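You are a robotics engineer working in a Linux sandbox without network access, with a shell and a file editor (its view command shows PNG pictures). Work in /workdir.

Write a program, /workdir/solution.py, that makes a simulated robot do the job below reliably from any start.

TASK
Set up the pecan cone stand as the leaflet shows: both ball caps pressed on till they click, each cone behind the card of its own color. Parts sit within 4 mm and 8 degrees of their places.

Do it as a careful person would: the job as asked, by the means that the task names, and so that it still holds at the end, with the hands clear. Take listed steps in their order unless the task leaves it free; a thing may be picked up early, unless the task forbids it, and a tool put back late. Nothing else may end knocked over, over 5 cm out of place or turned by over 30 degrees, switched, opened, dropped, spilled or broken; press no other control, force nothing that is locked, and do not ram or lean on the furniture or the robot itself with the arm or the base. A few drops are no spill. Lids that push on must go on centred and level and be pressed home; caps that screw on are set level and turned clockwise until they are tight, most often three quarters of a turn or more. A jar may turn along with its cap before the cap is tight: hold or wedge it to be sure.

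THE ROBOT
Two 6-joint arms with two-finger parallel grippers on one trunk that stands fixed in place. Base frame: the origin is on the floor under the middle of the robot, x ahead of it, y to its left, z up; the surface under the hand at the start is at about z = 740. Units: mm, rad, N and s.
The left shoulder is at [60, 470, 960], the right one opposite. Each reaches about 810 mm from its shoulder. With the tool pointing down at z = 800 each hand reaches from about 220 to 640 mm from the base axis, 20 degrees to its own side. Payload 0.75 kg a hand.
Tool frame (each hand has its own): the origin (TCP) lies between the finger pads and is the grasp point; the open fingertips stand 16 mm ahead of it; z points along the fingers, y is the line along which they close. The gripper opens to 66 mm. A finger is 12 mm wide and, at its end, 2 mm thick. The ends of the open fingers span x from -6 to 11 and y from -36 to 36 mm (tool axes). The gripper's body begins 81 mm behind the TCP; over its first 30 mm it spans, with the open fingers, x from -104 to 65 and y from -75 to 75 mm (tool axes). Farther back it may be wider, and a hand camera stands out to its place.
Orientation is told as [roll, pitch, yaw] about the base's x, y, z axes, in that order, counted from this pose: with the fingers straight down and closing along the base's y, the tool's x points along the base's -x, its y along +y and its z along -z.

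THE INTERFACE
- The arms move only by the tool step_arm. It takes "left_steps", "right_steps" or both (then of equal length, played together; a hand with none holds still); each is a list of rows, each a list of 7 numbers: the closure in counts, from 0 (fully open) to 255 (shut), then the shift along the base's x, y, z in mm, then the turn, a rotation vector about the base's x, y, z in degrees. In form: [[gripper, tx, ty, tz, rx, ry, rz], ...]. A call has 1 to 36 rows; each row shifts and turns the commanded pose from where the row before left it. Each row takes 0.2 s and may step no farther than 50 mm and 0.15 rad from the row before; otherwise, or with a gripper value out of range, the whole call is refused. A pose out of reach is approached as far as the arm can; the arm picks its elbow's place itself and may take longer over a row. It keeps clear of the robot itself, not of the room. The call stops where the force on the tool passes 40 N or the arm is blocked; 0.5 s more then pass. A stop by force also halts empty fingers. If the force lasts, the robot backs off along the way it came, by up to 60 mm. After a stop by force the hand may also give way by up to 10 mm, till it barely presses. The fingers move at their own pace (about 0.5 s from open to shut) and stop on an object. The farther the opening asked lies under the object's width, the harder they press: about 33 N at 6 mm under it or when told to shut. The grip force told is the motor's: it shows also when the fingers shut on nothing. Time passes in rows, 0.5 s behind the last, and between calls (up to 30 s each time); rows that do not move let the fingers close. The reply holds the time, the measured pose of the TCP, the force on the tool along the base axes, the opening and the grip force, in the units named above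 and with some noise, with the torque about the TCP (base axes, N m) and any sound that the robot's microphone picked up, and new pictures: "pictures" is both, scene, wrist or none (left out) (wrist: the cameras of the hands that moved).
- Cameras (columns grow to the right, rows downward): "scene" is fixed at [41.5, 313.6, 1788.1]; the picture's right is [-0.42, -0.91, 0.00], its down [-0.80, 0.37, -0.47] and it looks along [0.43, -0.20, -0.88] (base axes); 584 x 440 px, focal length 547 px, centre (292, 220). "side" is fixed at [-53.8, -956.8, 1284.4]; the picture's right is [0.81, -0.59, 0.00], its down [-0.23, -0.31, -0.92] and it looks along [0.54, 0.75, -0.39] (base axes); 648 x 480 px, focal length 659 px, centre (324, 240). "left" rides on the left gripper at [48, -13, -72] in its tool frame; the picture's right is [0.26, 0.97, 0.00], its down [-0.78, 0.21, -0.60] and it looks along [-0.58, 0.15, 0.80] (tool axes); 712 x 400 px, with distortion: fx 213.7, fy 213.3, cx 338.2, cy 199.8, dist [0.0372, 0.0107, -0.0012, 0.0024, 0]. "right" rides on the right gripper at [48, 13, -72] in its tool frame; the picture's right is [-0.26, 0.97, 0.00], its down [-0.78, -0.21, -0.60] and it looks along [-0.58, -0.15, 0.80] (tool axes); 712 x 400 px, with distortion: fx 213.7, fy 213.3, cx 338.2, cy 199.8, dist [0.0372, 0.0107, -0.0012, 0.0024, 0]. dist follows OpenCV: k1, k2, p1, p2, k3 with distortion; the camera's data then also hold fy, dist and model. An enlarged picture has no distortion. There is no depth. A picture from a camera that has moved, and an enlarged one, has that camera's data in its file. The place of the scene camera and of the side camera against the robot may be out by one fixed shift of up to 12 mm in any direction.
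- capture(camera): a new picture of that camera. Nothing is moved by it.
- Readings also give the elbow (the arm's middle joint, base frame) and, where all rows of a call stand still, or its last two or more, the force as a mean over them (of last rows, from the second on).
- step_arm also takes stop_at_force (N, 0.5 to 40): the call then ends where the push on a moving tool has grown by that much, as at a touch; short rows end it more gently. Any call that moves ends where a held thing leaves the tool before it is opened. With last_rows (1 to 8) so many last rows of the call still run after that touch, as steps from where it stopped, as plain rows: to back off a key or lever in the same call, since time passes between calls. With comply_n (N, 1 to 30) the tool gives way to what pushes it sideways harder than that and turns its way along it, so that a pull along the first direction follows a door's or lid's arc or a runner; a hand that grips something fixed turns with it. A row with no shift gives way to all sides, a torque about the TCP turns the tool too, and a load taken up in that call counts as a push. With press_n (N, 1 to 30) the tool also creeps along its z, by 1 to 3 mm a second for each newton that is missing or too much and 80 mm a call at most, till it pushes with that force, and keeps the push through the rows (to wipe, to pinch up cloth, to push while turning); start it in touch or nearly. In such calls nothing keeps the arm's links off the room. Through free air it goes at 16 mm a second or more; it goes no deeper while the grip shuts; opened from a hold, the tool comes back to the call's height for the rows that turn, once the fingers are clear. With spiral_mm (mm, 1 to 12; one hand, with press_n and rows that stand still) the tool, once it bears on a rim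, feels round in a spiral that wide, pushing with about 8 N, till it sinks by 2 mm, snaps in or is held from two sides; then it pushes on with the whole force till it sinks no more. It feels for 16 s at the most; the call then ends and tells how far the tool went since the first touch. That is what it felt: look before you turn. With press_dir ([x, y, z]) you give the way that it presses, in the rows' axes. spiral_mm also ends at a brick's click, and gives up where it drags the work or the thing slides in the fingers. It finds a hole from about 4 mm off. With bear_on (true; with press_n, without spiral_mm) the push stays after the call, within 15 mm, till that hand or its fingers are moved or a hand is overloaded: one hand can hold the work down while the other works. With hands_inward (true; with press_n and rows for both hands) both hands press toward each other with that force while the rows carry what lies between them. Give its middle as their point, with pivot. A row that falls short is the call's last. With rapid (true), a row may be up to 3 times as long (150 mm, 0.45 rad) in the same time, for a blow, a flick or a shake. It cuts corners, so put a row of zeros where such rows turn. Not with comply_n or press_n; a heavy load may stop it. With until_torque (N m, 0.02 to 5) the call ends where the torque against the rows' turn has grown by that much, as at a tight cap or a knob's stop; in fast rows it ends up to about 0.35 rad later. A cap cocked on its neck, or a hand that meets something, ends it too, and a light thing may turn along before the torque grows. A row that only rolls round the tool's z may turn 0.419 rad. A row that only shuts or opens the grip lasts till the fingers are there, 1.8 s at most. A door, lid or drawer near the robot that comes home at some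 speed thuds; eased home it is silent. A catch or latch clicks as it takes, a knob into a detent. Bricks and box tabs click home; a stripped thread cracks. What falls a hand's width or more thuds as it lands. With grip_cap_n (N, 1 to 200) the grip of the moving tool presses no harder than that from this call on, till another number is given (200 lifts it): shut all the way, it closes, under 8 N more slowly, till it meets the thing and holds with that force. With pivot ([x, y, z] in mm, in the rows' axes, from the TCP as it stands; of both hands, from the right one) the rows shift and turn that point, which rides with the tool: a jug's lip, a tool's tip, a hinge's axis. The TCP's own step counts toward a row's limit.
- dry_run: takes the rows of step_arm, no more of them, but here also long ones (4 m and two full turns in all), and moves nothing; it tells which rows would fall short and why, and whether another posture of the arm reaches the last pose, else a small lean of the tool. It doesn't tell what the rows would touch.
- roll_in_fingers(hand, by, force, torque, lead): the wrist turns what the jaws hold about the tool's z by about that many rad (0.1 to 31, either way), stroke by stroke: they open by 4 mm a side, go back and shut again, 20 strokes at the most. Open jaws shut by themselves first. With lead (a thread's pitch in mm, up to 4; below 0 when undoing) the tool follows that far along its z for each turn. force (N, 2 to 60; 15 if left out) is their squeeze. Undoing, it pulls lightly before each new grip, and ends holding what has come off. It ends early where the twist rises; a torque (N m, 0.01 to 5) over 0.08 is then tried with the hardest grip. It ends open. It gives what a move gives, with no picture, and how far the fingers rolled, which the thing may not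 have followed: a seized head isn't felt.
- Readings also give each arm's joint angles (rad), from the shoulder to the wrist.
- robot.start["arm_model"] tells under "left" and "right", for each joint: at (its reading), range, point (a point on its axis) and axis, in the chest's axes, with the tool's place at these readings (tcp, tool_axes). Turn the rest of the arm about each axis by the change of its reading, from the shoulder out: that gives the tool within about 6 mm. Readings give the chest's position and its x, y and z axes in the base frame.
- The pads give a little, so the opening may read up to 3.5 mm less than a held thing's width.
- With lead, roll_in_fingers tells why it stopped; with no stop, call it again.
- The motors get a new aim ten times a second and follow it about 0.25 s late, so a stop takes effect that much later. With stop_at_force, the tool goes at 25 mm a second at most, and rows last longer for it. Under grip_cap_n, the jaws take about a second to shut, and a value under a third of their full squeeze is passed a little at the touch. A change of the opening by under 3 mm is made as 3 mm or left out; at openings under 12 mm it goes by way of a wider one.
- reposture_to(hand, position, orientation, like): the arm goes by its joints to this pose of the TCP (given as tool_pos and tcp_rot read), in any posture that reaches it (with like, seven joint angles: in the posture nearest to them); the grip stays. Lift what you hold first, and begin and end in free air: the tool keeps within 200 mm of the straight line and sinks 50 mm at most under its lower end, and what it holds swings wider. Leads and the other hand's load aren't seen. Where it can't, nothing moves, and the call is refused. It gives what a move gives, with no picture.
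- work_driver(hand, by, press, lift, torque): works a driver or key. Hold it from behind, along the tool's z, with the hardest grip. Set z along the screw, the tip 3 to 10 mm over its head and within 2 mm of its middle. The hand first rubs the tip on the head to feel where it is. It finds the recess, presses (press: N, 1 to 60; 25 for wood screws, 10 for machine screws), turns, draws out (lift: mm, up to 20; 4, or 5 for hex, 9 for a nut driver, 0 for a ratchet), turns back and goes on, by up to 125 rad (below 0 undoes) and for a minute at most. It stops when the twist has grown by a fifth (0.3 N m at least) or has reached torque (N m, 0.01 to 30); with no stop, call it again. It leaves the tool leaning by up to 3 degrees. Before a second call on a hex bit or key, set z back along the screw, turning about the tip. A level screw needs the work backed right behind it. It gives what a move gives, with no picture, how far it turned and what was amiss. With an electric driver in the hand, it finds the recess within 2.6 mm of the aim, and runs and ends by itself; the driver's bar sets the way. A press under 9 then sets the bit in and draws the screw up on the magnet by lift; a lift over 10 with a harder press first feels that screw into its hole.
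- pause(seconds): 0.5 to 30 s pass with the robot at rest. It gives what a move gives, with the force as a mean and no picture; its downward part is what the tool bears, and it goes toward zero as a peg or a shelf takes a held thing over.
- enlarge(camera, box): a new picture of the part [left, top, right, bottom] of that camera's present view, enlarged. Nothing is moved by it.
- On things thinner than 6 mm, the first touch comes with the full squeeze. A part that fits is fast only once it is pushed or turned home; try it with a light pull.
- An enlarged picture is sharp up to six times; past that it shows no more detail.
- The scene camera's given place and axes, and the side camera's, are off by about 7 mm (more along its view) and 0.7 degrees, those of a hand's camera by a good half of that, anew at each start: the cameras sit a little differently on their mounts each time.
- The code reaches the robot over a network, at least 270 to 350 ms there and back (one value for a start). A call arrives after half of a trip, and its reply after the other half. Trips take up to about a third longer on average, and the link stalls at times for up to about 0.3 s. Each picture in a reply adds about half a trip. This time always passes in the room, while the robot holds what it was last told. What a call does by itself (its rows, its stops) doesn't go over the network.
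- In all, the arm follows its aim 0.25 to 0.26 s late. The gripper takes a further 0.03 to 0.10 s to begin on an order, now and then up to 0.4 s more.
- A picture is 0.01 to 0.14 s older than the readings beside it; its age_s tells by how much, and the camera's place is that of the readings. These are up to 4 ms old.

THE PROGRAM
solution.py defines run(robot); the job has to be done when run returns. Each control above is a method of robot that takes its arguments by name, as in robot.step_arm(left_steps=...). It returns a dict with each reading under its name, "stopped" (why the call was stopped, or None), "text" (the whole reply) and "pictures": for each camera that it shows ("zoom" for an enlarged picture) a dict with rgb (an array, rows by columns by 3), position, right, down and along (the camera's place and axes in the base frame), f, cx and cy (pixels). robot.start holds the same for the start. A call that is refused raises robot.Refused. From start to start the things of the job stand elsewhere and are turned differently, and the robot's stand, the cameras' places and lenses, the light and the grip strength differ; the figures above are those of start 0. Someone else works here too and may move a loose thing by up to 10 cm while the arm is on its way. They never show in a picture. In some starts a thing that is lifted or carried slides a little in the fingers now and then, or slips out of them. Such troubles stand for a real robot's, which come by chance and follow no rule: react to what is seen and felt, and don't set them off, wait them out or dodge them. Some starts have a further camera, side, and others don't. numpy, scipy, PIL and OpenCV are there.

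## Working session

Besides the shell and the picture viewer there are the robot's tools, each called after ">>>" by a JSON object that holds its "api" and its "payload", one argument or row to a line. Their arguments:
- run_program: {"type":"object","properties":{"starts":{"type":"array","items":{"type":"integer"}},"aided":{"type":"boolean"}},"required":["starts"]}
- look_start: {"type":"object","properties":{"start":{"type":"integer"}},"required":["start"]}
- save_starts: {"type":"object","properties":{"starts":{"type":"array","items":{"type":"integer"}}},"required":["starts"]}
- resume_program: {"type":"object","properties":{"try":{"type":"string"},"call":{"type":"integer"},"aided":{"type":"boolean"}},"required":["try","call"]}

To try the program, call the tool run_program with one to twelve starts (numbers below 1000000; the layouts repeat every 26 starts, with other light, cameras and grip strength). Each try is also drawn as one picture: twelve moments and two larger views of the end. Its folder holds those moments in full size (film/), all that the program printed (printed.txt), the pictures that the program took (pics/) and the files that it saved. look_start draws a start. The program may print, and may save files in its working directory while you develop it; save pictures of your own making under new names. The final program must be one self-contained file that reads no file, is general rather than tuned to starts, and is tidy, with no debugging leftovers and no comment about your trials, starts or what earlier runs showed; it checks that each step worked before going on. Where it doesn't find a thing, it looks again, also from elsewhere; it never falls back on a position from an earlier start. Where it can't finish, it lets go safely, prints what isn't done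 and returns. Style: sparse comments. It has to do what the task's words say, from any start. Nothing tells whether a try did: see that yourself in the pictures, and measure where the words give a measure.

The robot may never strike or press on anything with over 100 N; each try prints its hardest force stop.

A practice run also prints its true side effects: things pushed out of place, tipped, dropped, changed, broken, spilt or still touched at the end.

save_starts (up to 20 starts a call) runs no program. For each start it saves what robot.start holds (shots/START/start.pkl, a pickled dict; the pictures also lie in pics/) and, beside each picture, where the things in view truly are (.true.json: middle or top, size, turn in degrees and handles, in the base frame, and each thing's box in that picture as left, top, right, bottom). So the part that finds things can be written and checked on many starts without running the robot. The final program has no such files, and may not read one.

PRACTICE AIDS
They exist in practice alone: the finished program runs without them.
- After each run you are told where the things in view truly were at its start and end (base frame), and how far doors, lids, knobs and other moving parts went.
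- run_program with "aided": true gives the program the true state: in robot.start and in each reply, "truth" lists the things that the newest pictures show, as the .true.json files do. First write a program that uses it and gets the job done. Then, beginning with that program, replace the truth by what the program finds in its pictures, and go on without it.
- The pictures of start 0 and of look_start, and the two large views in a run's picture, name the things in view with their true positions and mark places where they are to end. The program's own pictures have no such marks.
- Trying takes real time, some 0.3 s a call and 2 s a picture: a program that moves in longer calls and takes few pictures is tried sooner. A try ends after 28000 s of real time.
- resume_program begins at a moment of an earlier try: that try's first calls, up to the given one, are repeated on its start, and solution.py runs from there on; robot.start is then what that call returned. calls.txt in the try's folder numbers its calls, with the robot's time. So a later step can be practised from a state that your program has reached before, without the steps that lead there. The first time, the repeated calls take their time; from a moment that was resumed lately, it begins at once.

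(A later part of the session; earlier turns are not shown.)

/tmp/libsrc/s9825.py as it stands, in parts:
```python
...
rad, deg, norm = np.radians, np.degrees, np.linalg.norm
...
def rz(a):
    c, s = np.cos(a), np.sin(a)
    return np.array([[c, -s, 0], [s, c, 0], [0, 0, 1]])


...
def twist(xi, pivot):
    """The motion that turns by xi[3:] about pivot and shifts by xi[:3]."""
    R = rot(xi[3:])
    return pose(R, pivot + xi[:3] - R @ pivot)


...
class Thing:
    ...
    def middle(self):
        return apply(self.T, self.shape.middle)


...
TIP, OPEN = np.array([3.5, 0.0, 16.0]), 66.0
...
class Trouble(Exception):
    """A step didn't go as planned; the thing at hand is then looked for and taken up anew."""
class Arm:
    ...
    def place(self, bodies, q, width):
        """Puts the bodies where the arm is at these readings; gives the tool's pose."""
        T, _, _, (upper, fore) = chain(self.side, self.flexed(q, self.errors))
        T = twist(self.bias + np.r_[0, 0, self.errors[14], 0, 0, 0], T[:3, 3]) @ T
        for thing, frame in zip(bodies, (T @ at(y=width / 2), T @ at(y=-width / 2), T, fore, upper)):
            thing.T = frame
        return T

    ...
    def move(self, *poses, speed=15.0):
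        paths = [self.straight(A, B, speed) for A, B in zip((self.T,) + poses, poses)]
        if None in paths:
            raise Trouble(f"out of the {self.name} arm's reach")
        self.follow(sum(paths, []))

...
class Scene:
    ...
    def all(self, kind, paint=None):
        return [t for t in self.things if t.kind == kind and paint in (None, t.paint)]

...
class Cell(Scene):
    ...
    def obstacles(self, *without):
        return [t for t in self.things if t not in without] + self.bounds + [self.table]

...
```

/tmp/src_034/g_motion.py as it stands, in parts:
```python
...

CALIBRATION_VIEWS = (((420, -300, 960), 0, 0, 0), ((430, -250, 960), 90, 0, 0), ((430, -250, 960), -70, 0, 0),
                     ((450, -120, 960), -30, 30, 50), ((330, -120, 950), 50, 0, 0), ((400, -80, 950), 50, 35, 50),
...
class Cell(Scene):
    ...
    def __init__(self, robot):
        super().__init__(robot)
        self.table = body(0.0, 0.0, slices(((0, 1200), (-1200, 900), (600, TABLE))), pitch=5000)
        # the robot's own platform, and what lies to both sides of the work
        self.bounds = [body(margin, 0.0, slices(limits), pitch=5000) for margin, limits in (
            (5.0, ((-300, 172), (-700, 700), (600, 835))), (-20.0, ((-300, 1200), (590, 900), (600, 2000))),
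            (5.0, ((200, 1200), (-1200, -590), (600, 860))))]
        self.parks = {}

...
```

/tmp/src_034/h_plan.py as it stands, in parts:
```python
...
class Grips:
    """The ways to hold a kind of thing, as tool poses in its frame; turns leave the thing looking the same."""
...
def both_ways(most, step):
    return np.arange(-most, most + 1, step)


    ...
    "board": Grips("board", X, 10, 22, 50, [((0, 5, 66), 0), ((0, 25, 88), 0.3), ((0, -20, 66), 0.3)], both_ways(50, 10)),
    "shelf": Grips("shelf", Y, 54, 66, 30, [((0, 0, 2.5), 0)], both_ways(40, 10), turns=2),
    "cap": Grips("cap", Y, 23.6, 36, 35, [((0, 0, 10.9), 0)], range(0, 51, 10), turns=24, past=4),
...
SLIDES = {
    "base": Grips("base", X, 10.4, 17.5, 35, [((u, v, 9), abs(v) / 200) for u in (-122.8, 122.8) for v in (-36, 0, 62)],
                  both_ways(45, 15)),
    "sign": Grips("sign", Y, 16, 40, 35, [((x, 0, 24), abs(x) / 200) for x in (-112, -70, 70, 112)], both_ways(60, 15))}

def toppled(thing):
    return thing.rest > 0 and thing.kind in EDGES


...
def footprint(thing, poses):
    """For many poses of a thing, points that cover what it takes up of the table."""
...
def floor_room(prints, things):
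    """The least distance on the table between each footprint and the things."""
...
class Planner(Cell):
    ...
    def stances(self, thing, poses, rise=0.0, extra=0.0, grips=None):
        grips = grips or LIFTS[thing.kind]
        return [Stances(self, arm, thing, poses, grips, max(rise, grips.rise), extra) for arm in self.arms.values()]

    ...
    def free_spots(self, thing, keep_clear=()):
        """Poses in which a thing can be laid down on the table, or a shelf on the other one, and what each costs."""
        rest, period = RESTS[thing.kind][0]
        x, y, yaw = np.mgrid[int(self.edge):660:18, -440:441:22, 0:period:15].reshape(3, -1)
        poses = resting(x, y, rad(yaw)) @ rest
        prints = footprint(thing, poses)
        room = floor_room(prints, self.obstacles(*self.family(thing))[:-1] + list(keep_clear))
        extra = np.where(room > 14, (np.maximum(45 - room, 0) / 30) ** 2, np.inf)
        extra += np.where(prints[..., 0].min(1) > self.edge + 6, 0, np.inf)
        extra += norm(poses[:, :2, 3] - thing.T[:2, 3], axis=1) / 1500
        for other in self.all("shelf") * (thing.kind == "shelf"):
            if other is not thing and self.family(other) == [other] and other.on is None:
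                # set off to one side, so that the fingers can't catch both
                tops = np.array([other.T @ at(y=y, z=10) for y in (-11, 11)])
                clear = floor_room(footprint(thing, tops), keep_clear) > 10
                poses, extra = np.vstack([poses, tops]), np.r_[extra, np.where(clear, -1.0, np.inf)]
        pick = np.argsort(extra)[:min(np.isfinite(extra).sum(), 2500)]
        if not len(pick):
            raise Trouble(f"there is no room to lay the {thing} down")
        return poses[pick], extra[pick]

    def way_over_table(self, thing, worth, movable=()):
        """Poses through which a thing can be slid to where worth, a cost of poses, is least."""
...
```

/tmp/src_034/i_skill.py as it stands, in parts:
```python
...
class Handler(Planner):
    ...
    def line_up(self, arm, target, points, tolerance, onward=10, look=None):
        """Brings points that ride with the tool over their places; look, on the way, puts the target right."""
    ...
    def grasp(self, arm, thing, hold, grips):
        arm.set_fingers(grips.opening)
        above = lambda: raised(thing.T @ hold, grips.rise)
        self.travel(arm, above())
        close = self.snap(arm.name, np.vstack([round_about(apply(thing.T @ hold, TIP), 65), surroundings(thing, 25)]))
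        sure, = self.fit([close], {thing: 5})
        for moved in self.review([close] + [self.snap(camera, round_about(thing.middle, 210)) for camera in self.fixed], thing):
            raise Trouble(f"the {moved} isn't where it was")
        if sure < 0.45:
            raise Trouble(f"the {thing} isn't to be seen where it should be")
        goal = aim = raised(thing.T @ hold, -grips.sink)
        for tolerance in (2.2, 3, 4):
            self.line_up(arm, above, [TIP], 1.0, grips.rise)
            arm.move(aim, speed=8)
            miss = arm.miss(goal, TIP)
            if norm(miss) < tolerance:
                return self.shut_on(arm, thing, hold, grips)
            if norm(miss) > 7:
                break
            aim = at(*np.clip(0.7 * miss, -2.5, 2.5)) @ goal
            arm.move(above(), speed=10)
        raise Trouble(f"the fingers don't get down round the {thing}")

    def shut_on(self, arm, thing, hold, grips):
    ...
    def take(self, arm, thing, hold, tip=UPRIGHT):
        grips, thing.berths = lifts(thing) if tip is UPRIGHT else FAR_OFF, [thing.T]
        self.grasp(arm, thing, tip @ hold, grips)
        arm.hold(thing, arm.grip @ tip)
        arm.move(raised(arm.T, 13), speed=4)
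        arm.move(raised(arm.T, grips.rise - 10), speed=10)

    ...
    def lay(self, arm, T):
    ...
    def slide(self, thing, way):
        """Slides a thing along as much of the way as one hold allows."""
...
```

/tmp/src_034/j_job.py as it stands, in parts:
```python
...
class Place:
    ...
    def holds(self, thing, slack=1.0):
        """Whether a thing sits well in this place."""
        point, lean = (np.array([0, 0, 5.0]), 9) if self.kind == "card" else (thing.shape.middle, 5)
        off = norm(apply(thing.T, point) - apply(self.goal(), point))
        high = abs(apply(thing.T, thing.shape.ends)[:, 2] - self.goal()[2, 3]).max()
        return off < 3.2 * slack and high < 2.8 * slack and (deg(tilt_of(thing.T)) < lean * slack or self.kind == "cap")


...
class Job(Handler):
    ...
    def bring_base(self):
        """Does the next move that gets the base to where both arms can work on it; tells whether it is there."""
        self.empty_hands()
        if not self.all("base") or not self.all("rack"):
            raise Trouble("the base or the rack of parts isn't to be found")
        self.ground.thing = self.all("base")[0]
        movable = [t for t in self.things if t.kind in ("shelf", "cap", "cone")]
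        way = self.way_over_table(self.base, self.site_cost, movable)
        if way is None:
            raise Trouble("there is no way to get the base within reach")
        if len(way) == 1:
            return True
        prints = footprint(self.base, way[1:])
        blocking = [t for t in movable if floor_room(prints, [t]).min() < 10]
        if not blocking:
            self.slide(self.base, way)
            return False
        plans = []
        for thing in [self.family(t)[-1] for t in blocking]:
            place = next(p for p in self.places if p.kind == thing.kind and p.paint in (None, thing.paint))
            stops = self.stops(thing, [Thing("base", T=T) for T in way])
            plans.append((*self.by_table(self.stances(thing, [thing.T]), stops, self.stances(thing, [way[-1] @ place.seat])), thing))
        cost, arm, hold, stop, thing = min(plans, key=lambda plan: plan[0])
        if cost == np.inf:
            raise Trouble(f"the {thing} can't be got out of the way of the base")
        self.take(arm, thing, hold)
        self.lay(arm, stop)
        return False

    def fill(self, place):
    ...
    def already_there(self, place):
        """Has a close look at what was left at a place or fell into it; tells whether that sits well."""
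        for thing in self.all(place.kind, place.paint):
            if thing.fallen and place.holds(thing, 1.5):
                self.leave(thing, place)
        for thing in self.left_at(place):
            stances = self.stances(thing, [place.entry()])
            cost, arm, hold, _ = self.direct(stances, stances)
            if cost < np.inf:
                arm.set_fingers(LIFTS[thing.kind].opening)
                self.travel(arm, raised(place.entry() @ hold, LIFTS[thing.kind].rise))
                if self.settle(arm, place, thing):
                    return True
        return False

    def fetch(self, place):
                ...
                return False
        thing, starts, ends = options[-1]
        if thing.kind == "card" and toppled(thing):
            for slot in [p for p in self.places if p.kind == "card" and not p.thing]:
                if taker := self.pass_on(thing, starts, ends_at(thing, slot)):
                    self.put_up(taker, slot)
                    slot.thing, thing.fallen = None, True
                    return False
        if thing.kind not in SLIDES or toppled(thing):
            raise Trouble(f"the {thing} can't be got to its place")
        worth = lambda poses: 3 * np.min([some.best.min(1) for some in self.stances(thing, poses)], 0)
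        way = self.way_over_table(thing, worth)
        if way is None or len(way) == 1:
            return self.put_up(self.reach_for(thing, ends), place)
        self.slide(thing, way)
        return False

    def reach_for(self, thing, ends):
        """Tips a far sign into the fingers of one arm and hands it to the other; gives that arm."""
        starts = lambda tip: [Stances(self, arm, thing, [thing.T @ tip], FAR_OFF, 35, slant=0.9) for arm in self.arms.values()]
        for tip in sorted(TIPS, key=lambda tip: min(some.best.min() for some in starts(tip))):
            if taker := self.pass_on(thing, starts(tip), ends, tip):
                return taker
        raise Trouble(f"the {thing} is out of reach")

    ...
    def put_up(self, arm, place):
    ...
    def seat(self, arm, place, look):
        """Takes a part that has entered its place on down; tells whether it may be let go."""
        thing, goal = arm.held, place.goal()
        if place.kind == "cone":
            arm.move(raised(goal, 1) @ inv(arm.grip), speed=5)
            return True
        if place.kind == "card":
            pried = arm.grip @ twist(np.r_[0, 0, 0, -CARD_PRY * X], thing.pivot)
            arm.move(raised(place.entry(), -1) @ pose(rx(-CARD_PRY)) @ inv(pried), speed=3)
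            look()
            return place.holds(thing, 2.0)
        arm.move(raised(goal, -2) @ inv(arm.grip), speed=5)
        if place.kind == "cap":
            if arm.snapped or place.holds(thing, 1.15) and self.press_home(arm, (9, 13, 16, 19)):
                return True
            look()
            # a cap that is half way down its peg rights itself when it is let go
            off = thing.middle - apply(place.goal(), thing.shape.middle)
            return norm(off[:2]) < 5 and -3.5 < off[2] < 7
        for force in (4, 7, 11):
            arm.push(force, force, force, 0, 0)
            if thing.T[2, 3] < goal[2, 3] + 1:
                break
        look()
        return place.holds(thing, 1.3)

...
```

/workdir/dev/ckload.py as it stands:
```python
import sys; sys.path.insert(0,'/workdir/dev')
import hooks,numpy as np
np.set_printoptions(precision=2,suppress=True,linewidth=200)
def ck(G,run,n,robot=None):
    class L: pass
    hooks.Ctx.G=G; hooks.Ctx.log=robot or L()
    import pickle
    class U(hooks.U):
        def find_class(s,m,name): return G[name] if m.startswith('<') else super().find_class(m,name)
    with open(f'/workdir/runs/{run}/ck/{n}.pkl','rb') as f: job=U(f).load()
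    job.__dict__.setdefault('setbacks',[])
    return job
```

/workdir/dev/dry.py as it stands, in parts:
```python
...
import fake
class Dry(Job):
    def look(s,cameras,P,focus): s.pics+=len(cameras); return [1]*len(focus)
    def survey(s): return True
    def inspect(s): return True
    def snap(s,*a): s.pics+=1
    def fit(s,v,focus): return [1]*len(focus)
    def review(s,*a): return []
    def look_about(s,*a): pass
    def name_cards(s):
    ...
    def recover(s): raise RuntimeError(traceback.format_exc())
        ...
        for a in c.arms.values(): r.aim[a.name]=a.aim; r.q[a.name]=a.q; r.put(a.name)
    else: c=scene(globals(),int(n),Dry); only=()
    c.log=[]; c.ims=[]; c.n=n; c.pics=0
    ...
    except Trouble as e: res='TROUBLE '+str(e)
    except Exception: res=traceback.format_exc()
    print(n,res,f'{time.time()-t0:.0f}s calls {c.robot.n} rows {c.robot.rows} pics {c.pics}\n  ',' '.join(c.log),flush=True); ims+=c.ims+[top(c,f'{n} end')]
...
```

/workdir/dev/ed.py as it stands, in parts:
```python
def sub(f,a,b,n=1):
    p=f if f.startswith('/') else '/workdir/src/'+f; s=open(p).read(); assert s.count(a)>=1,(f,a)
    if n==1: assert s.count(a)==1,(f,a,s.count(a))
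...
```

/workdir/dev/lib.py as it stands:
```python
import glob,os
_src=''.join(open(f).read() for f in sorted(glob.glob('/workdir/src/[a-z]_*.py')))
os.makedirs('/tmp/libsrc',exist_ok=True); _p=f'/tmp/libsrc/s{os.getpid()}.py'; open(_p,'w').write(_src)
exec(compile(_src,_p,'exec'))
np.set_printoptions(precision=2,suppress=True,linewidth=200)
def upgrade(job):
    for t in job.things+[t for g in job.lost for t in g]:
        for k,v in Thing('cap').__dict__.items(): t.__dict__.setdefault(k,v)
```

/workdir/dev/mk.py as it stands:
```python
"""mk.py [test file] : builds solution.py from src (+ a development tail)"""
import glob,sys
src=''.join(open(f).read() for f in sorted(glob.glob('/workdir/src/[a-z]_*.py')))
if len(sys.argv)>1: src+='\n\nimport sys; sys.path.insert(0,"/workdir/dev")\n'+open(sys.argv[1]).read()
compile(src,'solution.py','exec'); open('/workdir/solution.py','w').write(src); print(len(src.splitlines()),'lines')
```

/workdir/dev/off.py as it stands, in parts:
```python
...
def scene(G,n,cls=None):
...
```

```bash
cd /workdir && export OMP_NUM_THREADS=1; python3 - <<'E'
import sys; sys.path.insert(0,'dev')
from ed import *
J='src/j_job.py'; H='src/h_plan.py'; I='src/i_skill.py'; Gm='src/g_motion.py'
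sub(J,'''        if cost == np.inf:
            raise Trouble(f"the {thing} can't be got out of the way of the base")
        self.take(arm, thing, hold)
        self.lay(arm, stop)
        return False
''','''        if cost < np.inf:
            self.take(arm, thing, hold)
            self.lay(arm, stop)
        elif not any(self.make_handy(plan[-1]) for plan in plans):
            raise Trouble(f"the {thing} can't be got out of the way of the base")
        return False
''')
sub(J,'''        if thing.kind not in SLIDES or toppled(thing):
            raise Trouble(f"the {thing} can't be got to its place")
        worth = lambda poses: 3 * np.min([some.best.min(1) for some in self.stances(thing, poses)], 0)
        way = self.way_over_table(thing, worth)
        if way is None or len(way) == 1:
            return self.put_up(self.reach_for(thing, ends), place)
        self.slide(thing, way)
        return False
''','''        if any(self.make_handy(option[0]) for option in upright):
            return False
        if thing.kind != "sign" or toppled(thing):
            raise Trouble(f"the {thing} can't be got to its place")
        return self.put_up(self.reach_for(thing, ends), place)

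    def make_handy(self, thing):
        """Slides a thing that lies too far off or too close to the robot to be lifted; tells whether it could."""
        def worth(poses):
            costs = np.min([some.best.min(1) for some in self.stances(thing, poses)], 0)
            return np.where(footprint(thing, poses)[..., 0].min(1) > PLATFORM + 65, 3 * costs, np.inf)

        way = self.way_over_table(thing, worth) if thing.kind in SLIDES and thing.on is None else None
        if way is None or len(way) == 1:
            return False
        self.slide(thing, way)
        return True
''')
sub(J,"return place.holds(thing, 2.0)","return place.holds(thing, 2.8)")
sub(H,'''    "sign": Grips("sign", Y, 16, 40, 35,''','''    "shelf": Grips("shelf", X, 37.5, 53, 30, [((u, 0, 3), 0) for u in (-34, 34)], both_ways(30, 15)),
    "sign": Grips("sign", Y, 16, 40, 35,''')
sub(Gm,"(5.0, ((-300, 172),","(5.0, ((-300, PLATFORM),")
sub(Gm,"CALIBRATION_VIEWS = (","PLATFORM = 172\nCALIBRATION_VIEWS = (")
sub(I,'''        for tolerance in (2.2, 3, 4):
            self.line_up(arm, above, [TIP], 1.0, grips.rise)
            arm.move(aim, speed=8)
            miss = arm.miss(goal, TIP)
            if norm(miss) < tolerance:
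                return self.shut_on(arm, thing, hold, grips)
            if norm(miss) > 7:
''','''        leeway = 1.7 if thing.kind == "sign" else 1.0
        for tolerance in (2.2, 3, 4):
            self.line_up(arm, above, [TIP], leeway, grips.rise)
            arm.move(aim, speed=8)
            miss = arm.miss(goal, TIP)
            if norm(miss) < tolerance * leeway:
                return self.shut_on(arm, thing, hold, grips)
            if norm(miss) > 7 * leeway:
''')
E
cat dev/fake.py; python3 dev/dry.py 23 | cut -c1-700
```

```text
"""a robot without physics or pictures, for trying the planner"""
import pickle,numpy as np
class Fake:
    class Refused(Exception): pass
    def __init__(s,G,start):
        s.G=G; s.start=pickle.load(open(f'/workdir/shots/{start}/start.pkl','rb')); s.r={k:v for k,v in s.start.items() if k!='pictures'}; s.aim={}; s.q={}; s.rows=0; s.n=0; s.stop={'left':0,'right':0}
        s.r.update(stopped=None,text='heard: snap')
    def put(s,h):
        G=s.G; side=G['SIDES'][h]; q=G['inverse'](side,s.aim[h]); q0=s.q.get(h,q); a=q
        for _ in range(3):
            sag=(G['levers'](side,q)*G['SAG']).sum(1); F=G['FRICTION']+G['FRICTION_GROWTH']*abs(sag); q=np.clip(q0,a-sag-F,a-sag+F)
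        s.q[h]=q; T=G['forward'](side,q)
        s.r[h+'_tool_pos']=T[:3,3].copy(); s.r[h+'_tcp_rot']=G['Rotation'].from_matrix(T[:3,:3]@G['DOWN']).as_euler('xyz'); s.n+=1
        return dict(s.r)
    def reposture_to(s,hand,position,orientation,like=None):
        G=s.G; s.aim[hand]=G['pose'](G['Rotation'].from_euler('xyz',orientation).as_matrix()@G['DOWN'],position); return s.put(hand)
    def step_arm(s,left_steps=None,right_steps=None,**kw):
        G=s.G; h='left' if left_steps else 'right'
        if h not in s.aim: s.reposture_to(h,s.r[h+'_tool_pos'],s.r[h+'_tcp_rot'])
        for x in left_steps or right_steps:
            T=s.aim[h]; s.aim[h]=G['pose'](G['rot'](np.radians(x[4:]))@T[:3,:3],T[:3,3]+x[1:4]); s.rows+=1; s.r[h+'_gripper_width']=66-x[0]*.2588 if x[0]<255 else s.stop[h]; s.put(h); s.n-=1
        return s.put(h)
the shelf can't be got out of the way of the base; looking again
23 Traceback (most recent call last):
  File "/workdir/dev/dry.py", line 57, in <module>
    c.assemble()
    ~~~~~~~~~~^^
  File "/tmp/libsrc/s9842.py", line 2477, in assemble
    self.persist(self.bring_base)
    ~~~~~~~~~~~~^^^^^^^^^^^^^^^^^
  File "/tmp/libsrc/s9842.py", line 2437, in persist
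    self.recover()
    ~~~~~~~~~~~~^^
  File "/workdir/dev/dry.py", line 15, in recover
    def recover(s): raise RuntimeError(traceback.format_exc())
                    ^^^^^^^^^^^^^^^^^^^^^^^^^^^^^^^^^^^^^^^^^^
RuntimeError: NoneType: None

 12s calls 23 rows 202 pics 7
   R:shelf20 lay(347,-440,0)Traceback (most recent call last):
  File "<stdin>", line 4, in <module>
  File "/workdir/dev/ed.py", line 2, in sub
    p=f if f.startswith('/') else '/workdir/src/'+f; s=open(p).read(); assert s.count(a)>=1,(f,a)
                                                       ~~~~^^^
FileNotFoundError: [Errno 2] No such file or directory: '/workdir/src/src/j_job.py'
```

```bash
cd /workdir && export OMP_NUM_THREADS=1; python3 - <<'E'
import sys; sys.path.insert(0,'dev')
from ed import *
J='j_job.py'; H='h_plan.py'; I='i_skill.py'; Gm='g_motion.py'
sub(J,'''        if cost == np.inf:
            raise Trouble(f"the {thing} can't be got out of the way of the base")
        self.take(arm, thing, hold)
        self.lay(arm, stop)
        return False
''','''        if cost < np.inf:
            self.take(arm, thing, hold)
            self.lay(arm, stop)
        elif not any(self.make_handy(plan[-1]) for plan in plans):
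            raise Trouble(f"the {thing} can't be got out of the way of the base")
        return False
''')
sub(J,'''        if thing.kind not in SLIDES or toppled(thing):
            raise Trouble(f"the {thing} can't be got to its place")
        worth = lambda poses: 3 * np.min([some.best.min(1) for some in self.stances(thing, poses)], 0)
        way = self.way_over_table(thing, worth)
        if way is None or len(way) == 1:
            return self.put_up(self.reach_for(thing, ends), place)
        self.slide(thing, way)
        return False
''','''        if any(self.make_handy(option[0]) for option in upright):
            return False
        if thing.kind != "sign" or toppled(thing):
            raise Trouble(f"the {thing} can't be got to its place")
        return self.put_up(self.reach_for(thing, ends), place)

    def make_handy(self, thing):
        """Slides a thing that lies too far off or too close to the robot to be lifted; tells whether it could."""
        def worth(poses):
            costs = np.min([some.best.min(1) for some in self.stances(thing, poses)], 0)
            return np.where(footprint(thing, poses)[..., 0].min(1) > PLATFORM + 65, 3 * costs, np.inf)

        way = self.way_over_table(thing, worth) if thing.kind in SLIDES and thing.on is None else None
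        if way is None or len(way) == 1:
            return False
        self.slide(thing, way)
        return True
''')
sub(J,"return place.holds(thing, 2.0)","return place.holds(thing, 2.8)")
sub(H,'''    "sign": Grips("sign", Y, 16, 40, 35,''','''    "shelf": Grips("shelf", X, 37.5, 53, 30, [((u, 0, 3), 0) for u in (-34, 34)], both_ways(30, 15)),
    "sign": Grips("sign", Y, 16, 40, 35,''')
sub(Gm,"(5.0, ((-300, 172),","(5.0, ((-300, PLATFORM),")
sub(Gm,"CALIBRATION_VIEWS = (","PLATFORM = 172\nCALIBRATION_VIEWS = (")
sub(I,'''        for tolerance in (2.2, 3, 4):
            self.line_up(arm, above, [TIP], 1.0, grips.rise)
            arm.move(aim, speed=8)
            miss = arm.miss(goal, TIP)
            if norm(miss) < tolerance:
                return self.shut_on(arm, thing, hold, grips)
            if norm(miss) > 7:
''','''        leeway = 1.7 if thing.kind == "sign" else 1.0
        for tolerance in (2.2, 3, 4):
            self.line_up(arm, above, [TIP], leeway, grips.rise)
            arm.move(aim, speed=8)
            miss = arm.miss(goal, TIP)
            if norm(miss) < tolerance * leeway:
                return self.shut_on(arm, thing, hold, grips)
            if norm(miss) > 7 * leeway:
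''')
E
python3 dev/dry.py 23 | tail -4| cut -c1-700
```

```text
RuntimeError: NoneType: None

 36s calls 126 rows 1083 pics 86
   R:shelf20 lay(347,-440,0) L:shelf15 slid(271,58,-90) R:shelf20 lay(350,-429,10) L:base0 slid(358,29,-34) R:board20 >20 R:board20 >20 R:shelf10 >10 R:shelf0 slid(362,-440,155)
```

```bash
cd /workdir && export OMP_NUM_THREADS=1; python3 - <<'E'
import sys; sys.path.insert(0,'dev')
from ed import *
J='j_job.py'; H='h_plan.py'
sub(J,"place = next(p for p in self.places if p.kind == thing.kind","place = next(p for p in self.places[::-1] if p.kind == thing.kind")
sub(H,"-440:441:22, 0:period:15]","-440:507:22, 0:period:15]")
sub(H,'''[((0, 0, 2.5), 0)], both_ways(40, 10), turns=2),''','''[((x, 0, 2.5), abs(x) / 25) for x in (-50, 0, 50)], both_ways(40, 10), turns=2),''')
sub('/workdir/dev/dry.py',"    else: c=scene(globals(),int(n),Dry); only=()","""    else:
        c=scene(globals(),int(n.split('~')[0]),Dry); only=()
        if '~' in n:
            rng=np.random.default_rng(int(n.split('~')[1])*26+int(n.split('~')[0])); kind=rng.choice(['base','shelf','shelf','cap','cone','cone','sign','sign','base'])
            for _ in range(999):
                t=rng.choice(c.all(kind)); d=rng.uniform(50,100)*rz(rng.uniform(0,6.3))@X; T=twist(np.r_[d,0,0,rad(rng.uniform(-15,15))],t.middle)@t.T; pr=footprint(t,T[None])
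                if floor_room(pr,c.obstacles(t)[:-1])[0]>6 and pr[...,0].min()>c.edge: t.T=T; break
            n+=f' {t} to {t.middle[:2].round(0)}'""")
sub('/workdir/dev/dry.py',"    def recover(s): raise RuntimeError(traceback.format_exc())","    def recover(s): raise Stuck()")
sub('/workdir/dev/dry.py',"class Dry(Job):","class Stuck(Exception): pass\nclass Dry(Job):")
sub('/workdir/dev/dry.py',"    except Exception: res=","    except Stuck: res='STUCK'\n    except Exception: res=")
E
(python3 dev/dry.py 0 2 4 6 8 10 12 14 18 20 22 24 > /tmp/d1.txt 2>&1 &); (python3 dev/dry.py 23 1 3 5 7 11 13 15 17 19 21 25 > /tmp/d2.txt 2>&1 &) ; sleep 570; cat /tmp/d1.txt /tmp/d2.txt | cut -c1-420
```

```text
0 ok 61s calls 422 rows 3809 pics 300
   L:shelf10 lay(321,374,0) L:shelf10 lay(332,374,10) L:base15 slid(427,40,-15) R:board40 >40 R:board20 >20 L:shelf10 >10 L:shelf10 >10 R:cap10 >10 R:cap30 >30 L:cone19 >60 L:cone19 >60 L:cone19 >60 R:post30 >30 R:post50 >50 R:sign15 hand >45 L:cone21 lay(517,228,1) L:cone29 >50 L:cone11 lay(553,404,1) L:cone49 >30 L:cone11 lay(567,300,1) L:cone59 >20 R:card10 >16 R:card10 >16 R:card20 >24
2 ok 59s calls 377 rows 3254 pics 273
   L:shelf10 lay(271,286,0) L:shelf10 lay(282,286,10) L:base15 slid(420,23,-31) R:board30 >30 R:board20 >20 L:shelf10 >10 L:shelf10 >10 R:cap10 >10 R:cap20 >20 L:cone29 >50 L:cone29 >50 L:cone29 >50 R:post30 >30 R:post40 >40 R:sign45 hand >30 L:cone1 >80 L:cone1 >80 L:cone9 >70 R:card20 >24 R:card10 >16 R:card20 >24
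4 ok 57s calls 422 rows 3896 pics 298
   L:shelf10 lay(321,330,0) L:shelf10 lay(332,330,10) L:base15 slid(423,60,-8) R:board50 >50 R:board20 >20 L:shelf10 >10 L:shelf10 >10 R:cap10 >10 R:cap40 >40 L:cone29 >50 L:cone19 >60 L:cone29 >50 R:post30 >30 R:post60 >60 tip25 x-50 q[0.27 1.08 0.87 0.33 0.56 1.89] R:sign38 hand >30 L:cone11 lay(559,302,1) L:cone39 >40 L:cone11 lay(543,460,1) L:cone49 >30 L:cone11 lay(561,416,1) L:cone59 >20 R:card10 >16 R:card10 >
6 ok 57s calls 378 rows 3456 pics 277
   L:shelf10 lay(271,374,0) L:shelf10 lay(282,374,10) L:base0 slid(377,50,-12) R:board30 >30 R:board10 >10 L:shelf10 >10 L:shelf10 >10 R:cap0 >0 R:cap20 >20 L:cone29 >50 L:cone29 >50 L:cone29 >50 R:post30 >30 R:post40 >40 R:sign30 hand >30 L:cone1 >80 L:cone9 >70 L:cone9 >70 R:card10 >16 R:card10 >16 R:card20 >24
8 ok 60s calls 376 rows 3214 pics 273
   L:shelf10 lay(271,286,0) L:shelf20 lay(260,286,10) L:base0 slid(411,7,-36) R:board20 >20 R:board20 >20 L:shelf10 >10 L:shelf10 >10 R:cap10 >10 R:cap10 >10 L:cone29 >50 L:cone29 >50 L:cone29 >50 R:post30 >30 R:post30 >30 R:sign30 hand >30 L:cone1 >80 L:cone9 >70 L:cone9 >70 R:card20 >24 R:card10 >16 R:card20 >24
10 ok 58s calls 383 rows 3439 pics 275
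   L:shelf10 lay(271,330,0) L:shelf10 lay(282,330,10) L:base15 slid(389,34,-25) R:board30 >30 R:board20 >20 L:shelf10 >10 L:shelf10 >10 R:cap10 >10 R:cap20 >20 L:cone29 >50 L:cone29 >50 L:cone29 >50 R:post30 >30 R:post40 >40 tip25 x0 q[ 0.48  0.98  1.08 -0.66  0.61  1.81] R:sign38 hand >30 L:cone1 >80 L:cone9 >70 L:cone9 >70 R:card20 >24 R:card10 >16 R:card20 >24
12 ok 69s calls 393 rows 3488 pics 282
   L:shelf0 lay(401,506,0) R:shelf15 slid(275,-21,-89) L:shelf0 lay(401,495,10) L:base0 slid(350,39,-13) R:board30 >30 R:board10 >10 L:shelf0 >0 L:shelf0 >0 R:cap0 >0 R:cap20 >20 L:cone29 >50 L:cone29 >50 L:cone29 >50 R:post20 >20 R:post40 >40 tip25 x0 q[0.28 0.96 1.06 0.34 0.69 1.41] R:sign29 hand >45 L:cone9 >70 L:cone19 >60 L:cone19 >60 R:card20 >24 R:card10 >16 R:card10 >16
14 ok 57s calls 381 rows 3518 pics 277
   L:shelf10 lay(271,330,0) L:shelf10 lay(282,330,10) L:base0 slid(382,42,-18) R:board30 >30 R:board20 >20 L:shelf10 >10 L:shelf10 >10 R:cap0 >0 R:cap20 >20 L:cone29 >50 L:cone29 >50 L:cone29 >50 R:post30 >30 R:post40 >40 tip25 x0 q[ 0.27  1.02  0.99  0.59  0.62 -1.69] R:sign38 hand >30 L:cone1 >80 L:cone9 >70 L:cone9 >70 R:card20 >24 R:card10 >16 R:card20 >24
18 ok 50s calls 380 rows 3383 pics 275
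   L:shelf10 lay(271,308,0) L:shelf10 lay(260,308,10) L:base15 slid(392,25,-37) R:board20 >20 R:board20 >20 L:shelf10 >10 L:shelf10 >10 R:cap10 >10 R:cap10 >10 L:cone29 >50 L:cone29 >50 L:cone29 >50 R:post30 >30 R:post30 >30 R:sign45 hand >30 L:cone1 >80 L:cone9 >70 L:cone9 >70 R:card20 >24 R:card10 >16 R:card20 >24
23 ok 67s calls 388 rows 3331 pics 282
   L:shelf0 lay(401,506,0) L:shelf15 slid(271,58,-90) L:shelf0 lay(401,495,10) L:base0 slid(358,29,-34) R:board20 >20 R:board20 >20 L:shelf0 >0 L:shelf0 >0 R:cap10 >10 R:cap10 >10 L:cone29 >50 L:cone29 >50 L:cone29 >50 R:post30 >30 R:post30 >30 R:sign30 hand >30 L:cone9 >70 L:cone19 >60 L:cone19 >60 R:card20 >24 R:card10 >16 R:card10 >16
1 ok 55s calls 378 rows 3321 pics 277
   L:shelf10 lay(271,352,0) L:shelf10 lay(282,352,10) L:base0 slid(393,56,-30) R:board30 >30 R:board30 >30 L:shelf10 >10 L:shelf10 >10 L:cap10 >10 R:cap20 >20 L:cone29 >50 L:cone29 >50 L:cone29 >50 R:post40 >40 R:post40 >40 tip35 x0 q[ 0.34  1.14  0.82 -0.28  0.42 -1.81] R:sign45 hand >30 L:cone1 >80 L:cone9 >70 L:cone9 >70 R:card20 >24 R:card10 >16 R:card20 >24
3 ok 63s calls 394 rows 3625 pics 284
   L:shelf10 lay(271,352,0) L:shelf10 lay(282,352,10) L:base30 slid(522,54,-109) L:base15 slid(387,24,-19) R:board30 >30 R:board10 >10 L:shelf10 >10 L:shelf10 >10 R:cap0 >0 R:cap20 >20 L:cone29 >50 L:cone29 >50 L:cone29 >50 R:post30 >30 R:post40 >40 R:sign30 hand >30 L:cone1 >80 L:cone9 >70 L:cone9 >70 R:card20 >24 R:card10 >16 R:card20 >24
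5 ok 63s calls 411 rows 3748 pics 289
   L:shelf10 lay(271,330,0) L:shelf10 lay(282,330,10) L:base15 slid(410,37,-8) R:board40 >40 R:board10 >10 L:shelf10 >10 L:shelf10 >10 R:cap0 >0 R:cap30 >30 L:cone29 >50 L:cone29 >50 L:cone29 >50 R:post30 >30 R:post50 >50 tip25 x0 q[ 0.11  0.97  1.09  0.77  0.81 -2.17] R:sign38 hand >30 L:cone1 lay(509,258,1) L:cone29 >50 L:cone1 lay(493,416,1) L:cone49 >30 L:cone9 >70 R:card10 >16 R:card10 >16 R:card20 >24
7 ok 65s calls 398 rows 3512 pics 289
   L:shelf10 lay(271,308,0) L:shelf10 lay(282,308,10) L:base15 slid(401,38,-3) L:base15 slid(386,23,-13) R:board30 >30 R:board10 >10 L:shelf10 >10 L:shelf10 >10 R:cap0 >0 R:cap20 >20 L:cone29 >50 L:cone29 >50 L:cone29 >50 R:post20 >20 R:post40 >40 tip25 x0 q[ 0.21  0.92  1.21  0.79  0.66 -2.08] R:sign38 hand >30 L:cone1 lay(509,258,1) L:cone29 >50 L:cone9 >70 L:cone9 >70 R:card20 >24 R:card10 >16 R:card20 >24
11 ok 70s calls 392 rows 3522 pics 284
   L:shelf10 lay(271,330,0) L:shelf10 lay(282,330,10) L:base30 slid(487,65,-98) L:base0 slid(382,35,-18) R:board30 >30 R:board10 >10 L:shelf10 >10 L:shelf10 >10 R:cap0 >0 R:cap20 >20 L:cone29 >50 L:cone29 >50 L:cone29 >50 R:post30 >30 R:post40 >40 tip25 x0 q[ 0.46  0.99  1.   -0.37  0.75 -1.32] R:sign29 hand >45 L:cone1 >80 L:cone9 >70 L:cone9 >70 R:card20 >24 R:card10 >16 R:card20 >24
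13 ok 54s calls 381 rows 3473 pics 275
   L:shelf10 lay(271,330,0) L:shelf10 lay(282,330,10) L:base15 slid(396,28,-20) R:board30 >30 R:board20 >20 L:shelf10 >10 L:shelf10 >10 R:cap0 >0 R:cap20 >20 L:cone29 >50 L:cone29 >50 L:cone29 >50 R:post30 >30 R:post40 >40 R:sign30 hand >30 L:cone1 >80 L:cone9 >70 L:cone9 >70 R:card20 >24 R:card10 >16 R:card20 >24
there is no part for the right ball cap; looking again
15 STUCK 31s calls 137 rows 1240 pics 101
   L:shelf10 lay(275,308,0) L:shelf10 lay(286,308,10) L:base15 slid(357,16,-17) R:board20 >20 R:board10 >10 L:shelf10 >10 L:shelf10 >10 R:cap0 >0
17 ok 51s calls 423 rows 3891 pics 298
   L:shelf10 lay(321,352,0) L:shelf10 lay(332,352,10) L:base15 slid(422,24,-9) R:board40 >40 R:board10 >10 L:shelf10 >10 L:shelf10 >10 R:cap0 >0 R:cap30 >30 L:cone29 >50 L:cone19 >60 L:cone19 >60 R:post20 >20 R:post50 >50 R:sign30 hand >30 L:cone21 lay(541,258,1) L:cone29 >50 L:cone11 lay(553,404,1) L:cone39 >40 L:cone11 lay(571,338,1) L:cone59 >20 R:card10 >16 R:card10 >16 R:card20 >24
```

```bash
cd /workdir && export OMP_NUM_THREADS=1; tail -n +19 /tmp/d1.txt /tmp/d2.txt | grep -v "^  " | cut -c1-100; cat > dev/cfg.py <<'E'
DROPS={80:{'right end board':.5,'left end board':0},84:{'blue card':.5,'green card':0,'red card':.9},
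86:{'front shelf':.5,'back shelf':.9,'left sign post':.5,'right sign post':0},90:{'sign':.5},
81:{'left ball cap':.5,'right ball cap':0,'blue back cone':.5,'green back cone':.9,'red back cone':0},
88:{'right end board':.9,'left end board':.25},91:{'blue card':.25,'green card':.75}}
ONLY={80:('board',),84:('card',),86:('board','shelf','post'),90:('board','shelf','sign'),81:('board','shelf','cap','back cone'),101:('board','shelf'),88:('board',),91:('card',)}
E
python3 dev/mk.py dev/t6.py && rm -rf /tmp/src_035 && cp -r src /tmp/src_035
mkdir -p /tmp/dry; cp -r src /tmp/dry/; nohup nice python3 dev/dry.py $(for n in 0 1 2 3 4 5 6 7 8 9 10 11 12 13 14 16 17 18 19 20 21 22 23 24 25; do echo $n~1; done) > /tmp/d3.txt 2>&1 &
```

```text
==> /tmp/d1.txt <==
20 ok 61s calls 378 rows 3296 pics 275

==> /tmp/d2.txt <==
19 ok 66s calls 392 rows 3431 pics 284
2558 lines
```

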